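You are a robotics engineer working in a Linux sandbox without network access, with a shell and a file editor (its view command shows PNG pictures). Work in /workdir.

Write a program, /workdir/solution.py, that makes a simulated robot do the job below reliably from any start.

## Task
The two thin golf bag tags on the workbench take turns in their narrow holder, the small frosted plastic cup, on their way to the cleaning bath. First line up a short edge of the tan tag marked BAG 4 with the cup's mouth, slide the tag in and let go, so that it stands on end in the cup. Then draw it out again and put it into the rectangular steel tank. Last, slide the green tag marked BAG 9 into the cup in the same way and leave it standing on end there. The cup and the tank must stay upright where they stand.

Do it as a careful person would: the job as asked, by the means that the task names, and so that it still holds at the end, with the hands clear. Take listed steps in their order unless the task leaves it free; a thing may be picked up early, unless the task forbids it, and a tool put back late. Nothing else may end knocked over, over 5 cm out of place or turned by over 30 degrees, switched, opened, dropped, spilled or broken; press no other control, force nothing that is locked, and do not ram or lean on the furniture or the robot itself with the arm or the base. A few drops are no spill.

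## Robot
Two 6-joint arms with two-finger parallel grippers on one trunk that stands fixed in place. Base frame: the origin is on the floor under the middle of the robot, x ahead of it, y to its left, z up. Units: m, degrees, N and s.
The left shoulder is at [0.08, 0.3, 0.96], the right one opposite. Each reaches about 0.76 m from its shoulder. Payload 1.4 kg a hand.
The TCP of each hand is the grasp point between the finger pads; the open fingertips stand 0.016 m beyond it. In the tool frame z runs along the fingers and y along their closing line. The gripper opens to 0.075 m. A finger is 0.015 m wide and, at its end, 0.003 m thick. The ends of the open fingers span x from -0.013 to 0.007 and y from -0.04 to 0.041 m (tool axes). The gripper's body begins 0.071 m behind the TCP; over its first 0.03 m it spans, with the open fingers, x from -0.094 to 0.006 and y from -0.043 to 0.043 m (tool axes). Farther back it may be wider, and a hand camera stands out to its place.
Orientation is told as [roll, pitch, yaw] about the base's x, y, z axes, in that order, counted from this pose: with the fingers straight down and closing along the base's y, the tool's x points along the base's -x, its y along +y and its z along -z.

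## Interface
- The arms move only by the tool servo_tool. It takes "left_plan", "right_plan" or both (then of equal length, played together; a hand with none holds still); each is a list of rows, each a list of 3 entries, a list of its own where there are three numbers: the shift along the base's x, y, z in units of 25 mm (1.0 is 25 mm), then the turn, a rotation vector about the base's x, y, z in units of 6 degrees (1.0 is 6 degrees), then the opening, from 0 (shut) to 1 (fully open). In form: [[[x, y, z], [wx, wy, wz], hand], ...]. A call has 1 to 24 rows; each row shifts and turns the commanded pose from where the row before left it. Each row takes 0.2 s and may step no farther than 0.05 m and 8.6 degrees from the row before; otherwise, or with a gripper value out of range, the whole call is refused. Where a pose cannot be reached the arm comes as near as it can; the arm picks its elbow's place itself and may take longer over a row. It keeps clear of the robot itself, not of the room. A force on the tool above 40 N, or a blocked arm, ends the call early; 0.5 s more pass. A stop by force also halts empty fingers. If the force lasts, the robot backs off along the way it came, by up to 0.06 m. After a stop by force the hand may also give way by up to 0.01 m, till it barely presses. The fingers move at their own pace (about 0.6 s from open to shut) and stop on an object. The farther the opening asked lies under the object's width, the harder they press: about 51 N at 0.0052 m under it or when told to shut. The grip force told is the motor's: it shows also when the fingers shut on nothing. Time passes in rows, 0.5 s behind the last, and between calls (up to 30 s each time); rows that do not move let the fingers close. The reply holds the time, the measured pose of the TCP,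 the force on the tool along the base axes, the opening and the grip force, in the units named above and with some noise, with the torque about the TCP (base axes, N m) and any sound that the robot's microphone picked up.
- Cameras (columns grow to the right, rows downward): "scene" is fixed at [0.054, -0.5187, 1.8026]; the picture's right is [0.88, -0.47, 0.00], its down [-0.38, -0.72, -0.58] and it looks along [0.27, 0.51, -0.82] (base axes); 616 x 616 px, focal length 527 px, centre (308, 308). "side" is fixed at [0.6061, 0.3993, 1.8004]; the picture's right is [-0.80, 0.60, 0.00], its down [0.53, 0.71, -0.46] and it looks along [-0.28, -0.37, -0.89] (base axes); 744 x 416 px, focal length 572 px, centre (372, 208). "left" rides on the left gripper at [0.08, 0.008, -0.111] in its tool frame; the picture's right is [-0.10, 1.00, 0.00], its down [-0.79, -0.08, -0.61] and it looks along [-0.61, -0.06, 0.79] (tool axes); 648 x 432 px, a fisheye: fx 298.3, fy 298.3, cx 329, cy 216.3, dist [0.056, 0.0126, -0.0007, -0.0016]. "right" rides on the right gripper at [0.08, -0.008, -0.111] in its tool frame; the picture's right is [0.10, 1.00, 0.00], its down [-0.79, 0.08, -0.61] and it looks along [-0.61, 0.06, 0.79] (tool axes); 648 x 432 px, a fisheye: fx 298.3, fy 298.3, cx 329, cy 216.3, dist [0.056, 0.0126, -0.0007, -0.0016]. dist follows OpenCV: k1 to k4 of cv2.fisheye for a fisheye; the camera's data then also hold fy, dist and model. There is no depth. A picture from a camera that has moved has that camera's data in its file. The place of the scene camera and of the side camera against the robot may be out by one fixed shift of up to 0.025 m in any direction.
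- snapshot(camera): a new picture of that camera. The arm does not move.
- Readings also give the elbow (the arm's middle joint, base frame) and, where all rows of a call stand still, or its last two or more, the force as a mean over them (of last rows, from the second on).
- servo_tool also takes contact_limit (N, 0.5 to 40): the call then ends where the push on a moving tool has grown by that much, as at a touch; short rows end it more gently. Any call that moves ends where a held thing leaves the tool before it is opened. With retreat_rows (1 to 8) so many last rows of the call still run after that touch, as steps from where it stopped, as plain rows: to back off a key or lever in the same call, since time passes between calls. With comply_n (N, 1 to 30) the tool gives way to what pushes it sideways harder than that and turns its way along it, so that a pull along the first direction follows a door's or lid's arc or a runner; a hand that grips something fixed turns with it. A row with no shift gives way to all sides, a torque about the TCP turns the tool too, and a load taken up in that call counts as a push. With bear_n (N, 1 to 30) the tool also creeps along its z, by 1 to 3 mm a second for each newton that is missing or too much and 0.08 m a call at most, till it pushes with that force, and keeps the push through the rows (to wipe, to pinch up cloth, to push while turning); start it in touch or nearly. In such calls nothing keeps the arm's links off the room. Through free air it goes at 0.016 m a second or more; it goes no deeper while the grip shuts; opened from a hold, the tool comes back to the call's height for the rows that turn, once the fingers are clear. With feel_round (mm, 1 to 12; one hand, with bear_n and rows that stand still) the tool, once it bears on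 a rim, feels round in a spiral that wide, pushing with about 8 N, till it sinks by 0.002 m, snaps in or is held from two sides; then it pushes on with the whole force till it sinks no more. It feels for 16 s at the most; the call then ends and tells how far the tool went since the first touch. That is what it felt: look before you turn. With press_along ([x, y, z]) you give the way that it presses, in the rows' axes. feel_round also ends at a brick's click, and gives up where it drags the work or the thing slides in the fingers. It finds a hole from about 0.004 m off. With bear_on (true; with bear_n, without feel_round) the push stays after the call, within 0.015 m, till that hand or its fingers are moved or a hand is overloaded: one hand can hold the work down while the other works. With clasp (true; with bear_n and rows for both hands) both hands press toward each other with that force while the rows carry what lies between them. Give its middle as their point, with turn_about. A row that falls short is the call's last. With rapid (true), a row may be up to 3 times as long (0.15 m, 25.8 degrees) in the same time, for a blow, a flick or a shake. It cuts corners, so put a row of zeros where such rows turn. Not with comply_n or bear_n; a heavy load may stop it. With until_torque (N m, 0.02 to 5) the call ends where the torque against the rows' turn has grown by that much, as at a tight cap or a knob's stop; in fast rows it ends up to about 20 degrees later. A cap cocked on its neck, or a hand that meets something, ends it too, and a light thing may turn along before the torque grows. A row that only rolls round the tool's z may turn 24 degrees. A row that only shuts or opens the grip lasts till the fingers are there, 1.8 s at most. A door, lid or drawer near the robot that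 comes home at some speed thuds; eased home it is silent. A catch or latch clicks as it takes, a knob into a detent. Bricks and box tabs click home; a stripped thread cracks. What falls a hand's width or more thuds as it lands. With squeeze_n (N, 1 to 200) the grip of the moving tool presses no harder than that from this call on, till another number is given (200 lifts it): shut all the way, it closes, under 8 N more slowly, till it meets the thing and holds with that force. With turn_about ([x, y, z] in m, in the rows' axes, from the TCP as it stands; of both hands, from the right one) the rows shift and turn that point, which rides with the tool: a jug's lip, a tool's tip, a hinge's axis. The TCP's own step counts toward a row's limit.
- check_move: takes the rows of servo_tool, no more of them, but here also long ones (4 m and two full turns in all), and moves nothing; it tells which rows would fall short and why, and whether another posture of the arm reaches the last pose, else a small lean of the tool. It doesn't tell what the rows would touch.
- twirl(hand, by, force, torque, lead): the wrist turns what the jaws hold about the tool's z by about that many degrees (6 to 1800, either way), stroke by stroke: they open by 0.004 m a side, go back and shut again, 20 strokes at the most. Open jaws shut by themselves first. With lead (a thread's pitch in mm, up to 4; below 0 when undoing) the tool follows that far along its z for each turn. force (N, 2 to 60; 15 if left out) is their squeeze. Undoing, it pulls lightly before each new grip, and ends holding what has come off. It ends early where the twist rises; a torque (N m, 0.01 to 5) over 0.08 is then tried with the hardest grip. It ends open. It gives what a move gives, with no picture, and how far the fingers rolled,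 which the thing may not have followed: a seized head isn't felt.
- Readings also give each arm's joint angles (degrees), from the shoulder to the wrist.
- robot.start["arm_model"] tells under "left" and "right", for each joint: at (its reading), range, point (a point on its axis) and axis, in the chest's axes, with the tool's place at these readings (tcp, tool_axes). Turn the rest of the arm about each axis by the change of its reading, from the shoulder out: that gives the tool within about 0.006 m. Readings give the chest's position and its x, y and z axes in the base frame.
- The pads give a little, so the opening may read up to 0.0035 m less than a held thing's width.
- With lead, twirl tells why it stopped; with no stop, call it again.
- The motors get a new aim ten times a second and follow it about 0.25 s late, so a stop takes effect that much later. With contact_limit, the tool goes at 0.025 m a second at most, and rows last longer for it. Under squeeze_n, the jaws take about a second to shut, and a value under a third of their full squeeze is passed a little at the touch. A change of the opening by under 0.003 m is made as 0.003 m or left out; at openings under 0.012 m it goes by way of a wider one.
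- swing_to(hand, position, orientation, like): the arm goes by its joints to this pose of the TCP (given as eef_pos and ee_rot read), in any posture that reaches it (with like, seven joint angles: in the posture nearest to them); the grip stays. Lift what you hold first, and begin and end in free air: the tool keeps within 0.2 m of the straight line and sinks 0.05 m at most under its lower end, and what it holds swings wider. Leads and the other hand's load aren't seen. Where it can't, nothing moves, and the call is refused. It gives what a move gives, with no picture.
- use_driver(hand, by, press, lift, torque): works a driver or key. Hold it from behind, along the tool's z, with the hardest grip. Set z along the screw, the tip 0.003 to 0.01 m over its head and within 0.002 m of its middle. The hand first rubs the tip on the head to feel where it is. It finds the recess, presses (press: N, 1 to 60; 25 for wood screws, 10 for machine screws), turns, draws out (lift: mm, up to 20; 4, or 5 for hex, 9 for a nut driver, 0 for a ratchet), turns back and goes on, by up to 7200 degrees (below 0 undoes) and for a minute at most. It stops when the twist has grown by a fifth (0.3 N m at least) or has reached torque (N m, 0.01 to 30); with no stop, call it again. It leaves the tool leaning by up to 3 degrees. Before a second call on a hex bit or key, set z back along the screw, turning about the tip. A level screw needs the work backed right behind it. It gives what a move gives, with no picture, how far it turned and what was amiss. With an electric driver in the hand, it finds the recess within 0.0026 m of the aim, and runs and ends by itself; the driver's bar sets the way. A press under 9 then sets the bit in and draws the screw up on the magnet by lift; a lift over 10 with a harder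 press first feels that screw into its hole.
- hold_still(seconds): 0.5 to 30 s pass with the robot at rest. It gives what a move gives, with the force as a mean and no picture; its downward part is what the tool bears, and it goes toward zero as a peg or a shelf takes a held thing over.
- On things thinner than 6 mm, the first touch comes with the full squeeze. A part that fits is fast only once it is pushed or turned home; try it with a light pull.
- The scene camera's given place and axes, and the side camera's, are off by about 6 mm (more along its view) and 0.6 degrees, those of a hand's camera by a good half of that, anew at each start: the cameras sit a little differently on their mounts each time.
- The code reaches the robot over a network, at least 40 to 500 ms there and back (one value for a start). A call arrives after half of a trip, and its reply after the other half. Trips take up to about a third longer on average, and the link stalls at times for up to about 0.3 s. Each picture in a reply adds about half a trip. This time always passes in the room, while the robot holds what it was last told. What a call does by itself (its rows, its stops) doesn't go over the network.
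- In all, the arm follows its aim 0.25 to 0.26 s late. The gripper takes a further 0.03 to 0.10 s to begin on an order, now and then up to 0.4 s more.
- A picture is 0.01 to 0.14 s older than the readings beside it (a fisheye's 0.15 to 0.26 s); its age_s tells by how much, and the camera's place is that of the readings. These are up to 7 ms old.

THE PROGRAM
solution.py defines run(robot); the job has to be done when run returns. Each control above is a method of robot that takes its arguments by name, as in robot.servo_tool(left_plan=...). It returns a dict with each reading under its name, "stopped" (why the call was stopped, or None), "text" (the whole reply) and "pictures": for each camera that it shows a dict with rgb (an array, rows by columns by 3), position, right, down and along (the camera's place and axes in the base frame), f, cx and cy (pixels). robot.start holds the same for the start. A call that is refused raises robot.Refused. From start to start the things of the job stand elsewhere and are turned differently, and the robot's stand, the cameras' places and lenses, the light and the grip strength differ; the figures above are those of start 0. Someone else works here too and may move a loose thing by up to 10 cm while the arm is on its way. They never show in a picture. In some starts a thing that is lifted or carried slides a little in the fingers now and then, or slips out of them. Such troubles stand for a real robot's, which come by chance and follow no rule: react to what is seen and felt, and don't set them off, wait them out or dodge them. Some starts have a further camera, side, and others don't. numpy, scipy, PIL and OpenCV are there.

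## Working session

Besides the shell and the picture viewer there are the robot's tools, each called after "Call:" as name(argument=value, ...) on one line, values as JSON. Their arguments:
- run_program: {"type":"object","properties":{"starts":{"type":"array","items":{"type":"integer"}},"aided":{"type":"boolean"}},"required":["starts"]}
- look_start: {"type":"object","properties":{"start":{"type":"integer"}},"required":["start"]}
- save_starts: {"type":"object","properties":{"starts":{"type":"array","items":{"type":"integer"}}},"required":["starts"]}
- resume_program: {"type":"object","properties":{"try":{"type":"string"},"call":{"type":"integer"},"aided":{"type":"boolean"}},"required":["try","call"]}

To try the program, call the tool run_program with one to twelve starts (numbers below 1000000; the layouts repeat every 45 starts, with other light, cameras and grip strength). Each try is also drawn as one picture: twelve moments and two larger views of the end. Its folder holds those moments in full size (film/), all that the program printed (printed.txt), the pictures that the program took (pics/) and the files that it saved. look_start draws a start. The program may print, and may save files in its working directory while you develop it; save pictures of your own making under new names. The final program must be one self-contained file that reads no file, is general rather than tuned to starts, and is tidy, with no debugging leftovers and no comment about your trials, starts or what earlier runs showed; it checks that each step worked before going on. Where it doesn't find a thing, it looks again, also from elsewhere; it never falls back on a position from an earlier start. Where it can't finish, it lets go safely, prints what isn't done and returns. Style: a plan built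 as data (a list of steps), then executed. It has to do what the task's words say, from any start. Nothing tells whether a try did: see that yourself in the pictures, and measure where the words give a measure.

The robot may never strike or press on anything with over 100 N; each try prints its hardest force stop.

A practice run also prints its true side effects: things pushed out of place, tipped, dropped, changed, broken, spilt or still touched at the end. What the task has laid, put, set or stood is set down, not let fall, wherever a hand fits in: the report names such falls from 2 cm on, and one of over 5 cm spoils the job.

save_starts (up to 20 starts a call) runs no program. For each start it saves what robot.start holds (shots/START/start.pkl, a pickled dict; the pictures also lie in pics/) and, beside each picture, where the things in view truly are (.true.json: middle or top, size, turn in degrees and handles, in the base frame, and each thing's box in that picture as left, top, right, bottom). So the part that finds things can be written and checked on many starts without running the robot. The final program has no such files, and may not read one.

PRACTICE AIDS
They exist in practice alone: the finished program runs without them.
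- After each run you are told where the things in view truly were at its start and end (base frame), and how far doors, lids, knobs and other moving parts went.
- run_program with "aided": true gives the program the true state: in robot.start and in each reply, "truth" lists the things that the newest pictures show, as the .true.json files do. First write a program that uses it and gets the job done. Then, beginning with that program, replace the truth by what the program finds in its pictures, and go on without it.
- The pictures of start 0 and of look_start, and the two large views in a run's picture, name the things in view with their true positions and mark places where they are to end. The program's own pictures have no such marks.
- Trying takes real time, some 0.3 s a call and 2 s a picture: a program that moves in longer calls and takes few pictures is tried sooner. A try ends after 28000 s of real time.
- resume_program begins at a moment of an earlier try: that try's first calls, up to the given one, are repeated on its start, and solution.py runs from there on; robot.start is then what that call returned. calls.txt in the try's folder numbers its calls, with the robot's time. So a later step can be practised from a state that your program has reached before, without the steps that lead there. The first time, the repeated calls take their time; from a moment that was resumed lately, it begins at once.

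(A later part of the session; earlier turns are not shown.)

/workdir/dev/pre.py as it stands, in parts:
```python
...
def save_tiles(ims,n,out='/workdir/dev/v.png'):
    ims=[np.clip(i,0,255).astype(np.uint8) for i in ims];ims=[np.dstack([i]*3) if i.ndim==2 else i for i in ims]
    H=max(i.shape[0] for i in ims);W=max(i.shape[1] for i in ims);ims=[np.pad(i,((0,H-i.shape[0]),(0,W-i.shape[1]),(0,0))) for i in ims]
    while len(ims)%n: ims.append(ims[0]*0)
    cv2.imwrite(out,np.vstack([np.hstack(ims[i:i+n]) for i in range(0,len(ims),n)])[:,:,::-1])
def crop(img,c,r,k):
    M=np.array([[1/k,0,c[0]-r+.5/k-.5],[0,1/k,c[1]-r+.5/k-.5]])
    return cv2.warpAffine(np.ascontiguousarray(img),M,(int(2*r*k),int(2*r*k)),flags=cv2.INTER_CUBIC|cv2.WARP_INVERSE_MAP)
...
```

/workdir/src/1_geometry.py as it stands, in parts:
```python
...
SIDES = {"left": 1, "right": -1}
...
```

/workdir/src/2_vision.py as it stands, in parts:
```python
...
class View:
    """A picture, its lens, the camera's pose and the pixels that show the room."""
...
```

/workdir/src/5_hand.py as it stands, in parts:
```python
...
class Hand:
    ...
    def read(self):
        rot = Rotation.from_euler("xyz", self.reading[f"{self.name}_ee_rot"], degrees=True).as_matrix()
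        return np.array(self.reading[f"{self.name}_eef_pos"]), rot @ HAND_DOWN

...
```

View /workdir/dev/v.png

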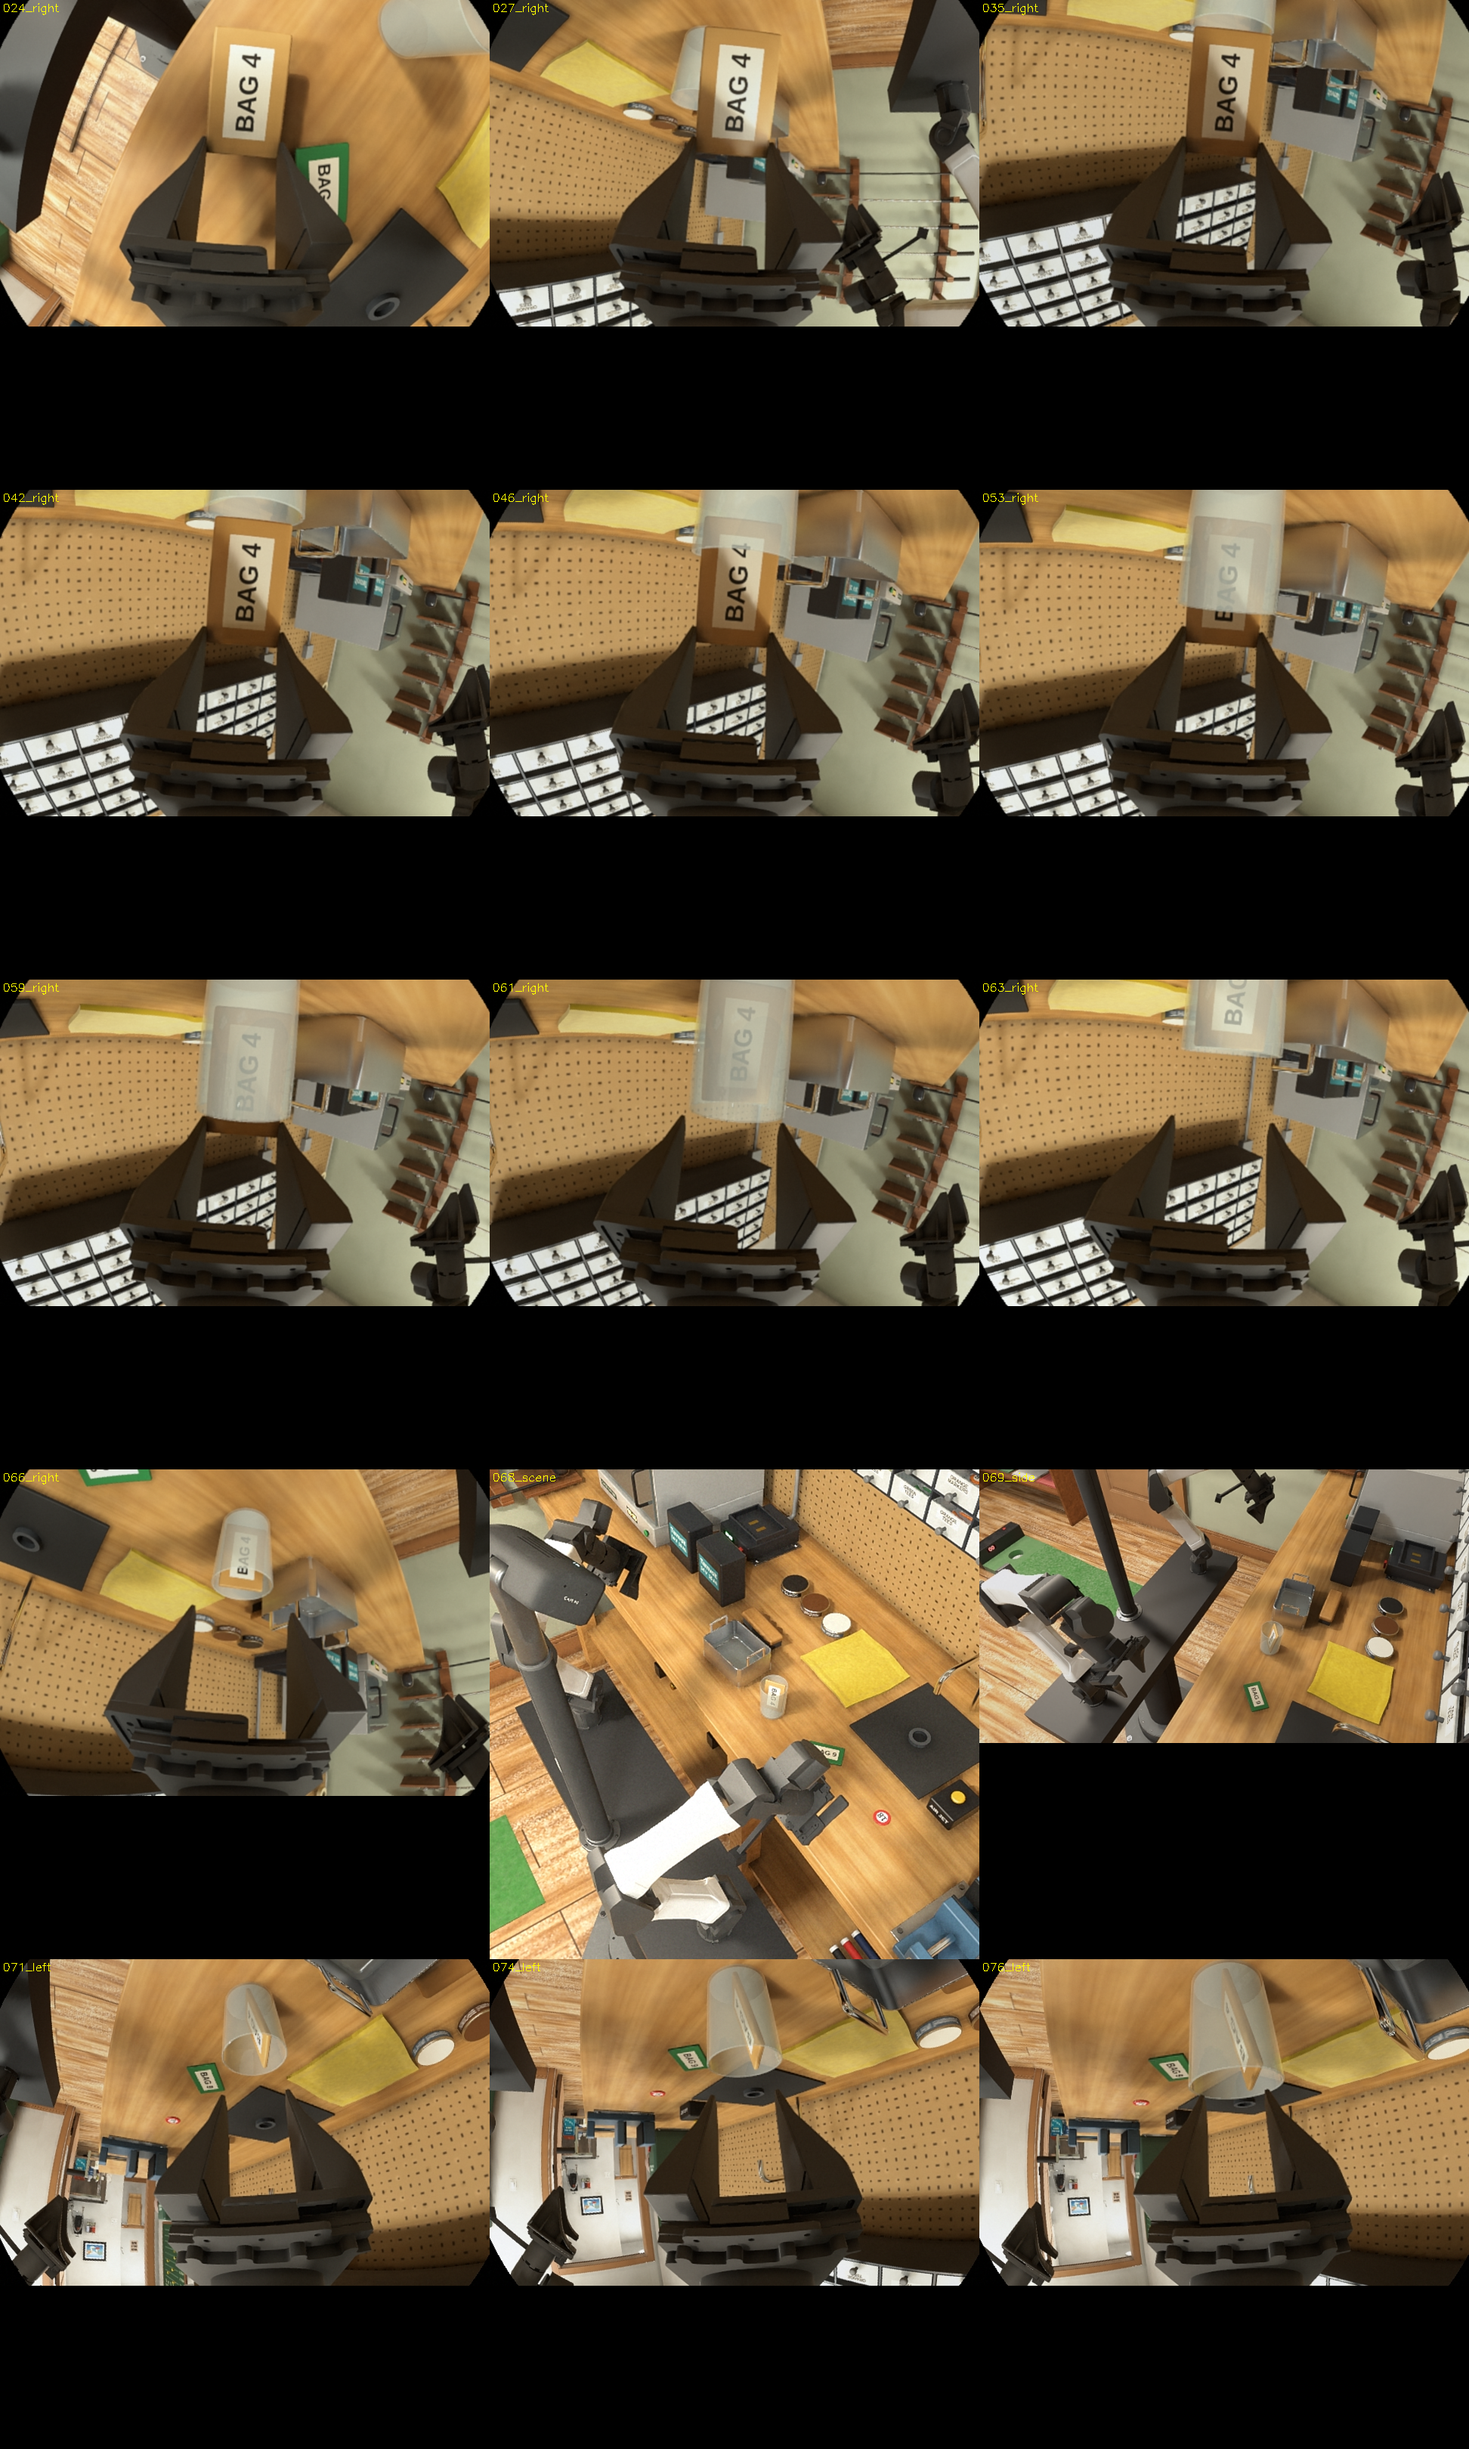

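```bash
cd /workdir; cat > dev/moves.py <<'E'
exec(open('dev/pre.py').read())
log=pickle.load(open(sys.argv[1]+'/log.pkl','rb'));lo,hi=(int(sys.argv[2]),int(sys.argv[3])) if len(sys.argv)>2 else (0,9999)
aim={a:np.array(log[0][2][a+'_eef_pos']) for a in SIDES};last=dict(aim)
for i,(n,k,r) in enumerate(log):
    for a in SIDES:
        if a+'_plan' in k:
            d=np.sum([x[0] for x in k[a+'_plan']],0)*.025;w=np.sum([x[1] for x in k[a+'_plan']],0)*6;aim[a]=aim[a]+d;p=np.array(r[a+'_eef_pos'])
            if lo<=i<=hi: print(i,a,len(k[a+'_plan']),'cmd',(d*1000).round(1),w.round(1),'moved',((p-last[a])*1000).round(1),'lag',((aim[a]-p)*1000).round(1),'z',p[2],'w',r[a+'_gripper_width'],'F',r[a+'_contact_force'],r['stopped'] or '',[x for x in r if 'reach' in x or 'sound' in x] or '')
            last[a]=p
    if n=='snapshot' and lo<=i<=hi: print(i,'snap',k['camera'])
E
python3 dev/moves.py runs/006_start1 4 50; P=runs/006_start1/pics; python3 - <<'E'
exec(open('/workdir/dev/pre.py').read())
log=pickle.load(open('/workdir/runs/006_start1/log.pkl','rb'))
ims=[]
for i in(29,35,38,44,60,62,64,55):
    if log[i][0]!='snapshot': print(i,log[i][0]);continue
    v=View(list(log[i][2]['pictures'].values())[0]);ims+=[crop(v.picture['rgb'],(329,85),85,2.8),crop(v.veil*2.5+30,(329,85),85,2.8)]
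save_tiles(ims,4)
E
```

```text
4 right 15 cmd [  6.5 -33.3 -71.9] [  9.9  35.7 -94. ] moved [  9.9 -33.2 -77.4] lag [-0.1  0.6  3.8] z 0.9443 w 0.0659 F [3.9, 1.2, 1.0]  
5 snap right
6 right 5 cmd [  2.7   0.6 -38.8] [1.  0.3 0.1] moved [  3.7   0.5 -31.2] lag [-1.1  0.7 -3.8] z 0.9131 w 0.0659 F [0.5, -0.4, 1.7]  
7 right 2 cmd [-1.1  0.1 -3.8] [ 0.2  0.7 -0.1] moved [-1.9  0.5 -5.5] lag [-0.3  0.3 -2.2] z 0.9076 w 0.0659 F [-0.7, 0.2, 0.7]  
8 right 2 cmd [ 0.8 -0.4  1.7] [ 0.1 -0.4 -0.1] moved [ 1.  -0.5  0.4] lag [-0.5  0.4 -0.9] z 0.908 w 0.0659 F [-1.0, -0.1, 0.3]  
9 right 2 cmd [-0.2  0.1  1.3] [-0.2 -0.2  0. ] moved [-0.2  0.4  0. ] lag [-0.5  0.1  0.4] z 0.908 w 0.0659 F [0.1, -0.2, -0.7]  
10 right 2 cmd [-0.  -0.3  1.3] [-0.2 -0.2 -0.1] moved [-0.2  0.  -0.5] lag [-0.4 -0.2  2.2] z 0.9075 w 0.0659 F [3.7, 0.9, -0.8]  
11 snap right
12 right 2 cmd [  0.9   1.6 -10.3] [-0.4  0.3  0.5] moved [-0.2  1.1 -4.1] lag [ 0.7  0.3 -4.1] z 0.9034 w 0.0659 F [-3.8, -2.0, 1.0]  
13 right 2 cmd [ 0.7  0.3 -4.1] [-0.4  0.2  0.1] moved [ 1.3  0.6 -4.2] lag [ 0.1 -0.1 -3.9] z 0.8992 w 0.0659 F [-2.1, -0.5, 1.6]  
14 snap right
15 right 2 cmd [-1.3  1.1 -2. ] [ 0.  -0.2  0.1] moved [ 0.4  0.1 -0.3] lag [-1.6  0.9 -5.7] z 0.8989 w 0.0659 F [1.5, -0.6, 3.5]  
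16 right 2 cmd [-1.6  0.9 -1.7] [-0.8  0.3  0.3] moved [-0.2  0.2 -0.2] lag [-3.   1.6 -7.2] z 0.8987 w 0.0659 F [1.0, -0.7, 2.9]  
17 right 2 cmd [ 0.  0. -2.] [0. 0. 0.] moved [-0.2  0.1 -0.1] lag [-2.8  1.5 -9.1] z 0.8986 w 0.0659 F [1.7, -2.6, 3.9]  
18 right 3 cmd [0. 0. 0.] [0. 0. 0.] moved [-1.9  0.3 -0.5] lag [-0.9  1.2 -8.6] z 0.8981 w 0.0487 F [1.1, -3.0, 3.3]  
19 right 6 cmd [ 0.  0. 50.] [0. 0. 0.] moved [-1.2 -0.2 35.6] lag [0.3 1.4 5.8] z 0.9337 w 0.0487 F [0.3, -0.2, -2.2]  
20 snap right
21 right 20 cmd [-31.3  95.7 120.5] [  3.7 -84.8 101.5] moved [-30.9  97.3 123.6] lag [-0.1 -0.2  2.7] z 1.0573 w 0.0487 F [3.1, 1.8, 2.6]  
22 snap right
23 right 8 cmd [56.  46.3 16.6] [ 18.8 -15.  -19. ] moved [55.7 45.4 23. ] lag [ 0.1  0.7 -3.7] z 1.0803 w 0.0487 F [-1.1, 0.3, 1.2]  
24 right 3 cmd [  0.1   0.7 -13.7] [0. 0. 0.] moved [ -1.3   0.2 -12.5] lag [ 1.6  1.2 -4.9] z 1.0678 w 0.0487 F [1.1, -0.4, 1.1]  
25 right 2 cmd [ 1.4  0.5 -1.2] [-0.1  0.4 -0.2] moved [ 0.8  0.4 -5.2] lag [ 2.2  1.3 -0.9] z 1.0626 w 0.0487 F [-1.0, -1.8, -0.8]  
26 right 2 cmd [0.6 0.1 4. ] [ 0.2 -0.3 -0. ] moved [1.  0.3 1.9] lag [1.9 1.1 1.2] z 1.0645 w 0.0487 F [-3.4, -3.1, -2.2]  
27 right 2 cmd [-0.4 -0.2  2.1] [ 0.2 -0.3  0.1] moved [ 0.3 -0.4  0.2] lag [1.2 1.3 3.2] z 1.0647 w 0.0487 F [-0.2, -0.3, -0.8]  
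28 right 2 cmd [-0.7  0.2  1.9] [ 0.1 -0.3 -0. ] moved [0.2 1.2 1.4] lag [0.4 0.3 3.7] z 1.0661 w 0.0487 F [1.4, 0.7, 0.2]  
29 snap right
30 right 4 cmd [23.8 17.6 -8.6] [1.5 0.4 0.1] moved [20.  16.3 -8.9] lag [4.2 1.7 4. ] z 1.0572 w 0.0487 F [-5.0, -2.9, -1.3]  
31 right 2 cmd [3.8 1.3 4. ] [ 0.7 -0.5  0.1] moved [4.1 1.6 5.6] lag [4.  1.4 2.4] z 1.0628 w 0.0487 F [-3.3, -1.6, -1.8]  
32 right 2 cmd [-0.3 -0.3 -1.6] [0.1 0.  0.1] moved [0.9 1.5 2.8] lag [ 2.8 -0.3 -2. ] z 1.0656 w 0.0487 F [0.6, 0.3, 0.7]  
33 right 2 cmd [-1.2 -1.8 -4.4] [-0.6  0.4 -0.3] moved [ 0.2 -1.5 -1.9] lag [ 1.4 -0.6 -4.5] z 1.0637 w 0.0487 F [0.8, 1.4, 1.7]  
34 right 2 cmd [-1.4 -0.3 -2.5] [-0.4  0.4 -0.1] moved [-1.4 -0.8 -4.8] lag [ 1.5 -0.  -2.2] z 1.0589 w 0.0487 F [-0.1, 0.4, -0.4]  
35 snap right
36 right 4 cmd [  1.8   2.5 -28.7] [-1.   0.1 -0. ] moved [  1.5   2.2 -26.1] lag [ 1.8  0.3 -4.8] z 1.0328 w 0.0487 F [1.0, 0.7, 2.3]  
37 right 2 cmd [ 0.3  0.3 -2.6] [ 0.  -0.  -0.1] moved [ 0.5 -0.1 -2.6] lag [ 1.5  0.7 -4.8] z 1.0302 w 0.0487 F [0.6, 0.0, 2.5]  
38 snap right
39 right 4 cmd [  0.    0.6 -29.9] [-0.4  0.5  0.4] moved [  1.6   1.  -30.4] lag [-0.   0.3 -4.3] z 0.9998 w 0.0487 F [0.2, -0.4, 2.0]  
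40 right 2 cmd [-1.6 -0.4  0.5] [-0.1 -0.   0.1] moved [-2.  -0.7 -3.1] lag [ 0.4  0.5 -0.7] z 0.9967 w 0.0487 F [0.5, 1.2, 1.1]  
41 right 2 cmd [0.4 0.3 3.6] [ 0.2 -0.3  0.1] moved [0.  0.  0.1] lag [0.8 0.8 2.8] z 0.9968 w 0.0487 F [1.5, 1.0, 0.6]  
42 right 2 cmd [0.4 0.3 3.5] [ 0.3 -0.2  0. ] moved [0.2 0.4 0.8] lag [1.1 0.7 5.6] z 0.9976 w 0.0487 F [2.2, 2.4, 0.2]  
43 right 2 cmd [ 0.2 -0.1  2.7] [ 0.1 -0.1  0. ] moved [0.  0.1 0.2] lag [1.3 0.5 8.1] z 0.9978 w 0.0487 F [0.7, -0.1, -1.9]  
44 snap right
45 right 3 cmd [ -6.   -4.1 -19.7] [ 3.  -1.5 -0.1] moved [ -3.9  -3.4 -15.6] lag [-0.8 -0.2  4. ] z 0.9822 w 0.0487 F [3.2, 2.9, 0.7]  
46 right 2 cmd [-0.8 -0.2  4. ] [ 0.7 -0.2  0.1] moved [-1.5  0.   1.5] lag [-0.  -0.4  6.5] z 0.9837 w 0.0487 F [3.4, 4.2, -1.2]  
47 right 2 cmd [ 0.7 -0.2  2.5] [ 0.1 -0.2 -0. ] moved [ 0.1 -0.5  0.5] lag [ 0.6 -0.1  8.4] z 0.9842 w 0.0487 F [1.0, 2.2, -2.3]  
48 right 2 cmd [0.6 0.3 2. ] [ 0.  -0.3 -0. ] moved [-0.3  0.   2.4] lag [1.5 0.2 8. ] z 0.9866 w 0.0487 F [0.9, 0.7, -1.6]  
49 snap right
50 right 3 cmd [0. 0. 0.] [0. 0. 0.] moved [ 0.2 -0.1  0.1] lag [1.3 0.3 7.9] z 0.9867 w 0.0637 F [0.6, 0.7, -1.1]  
```

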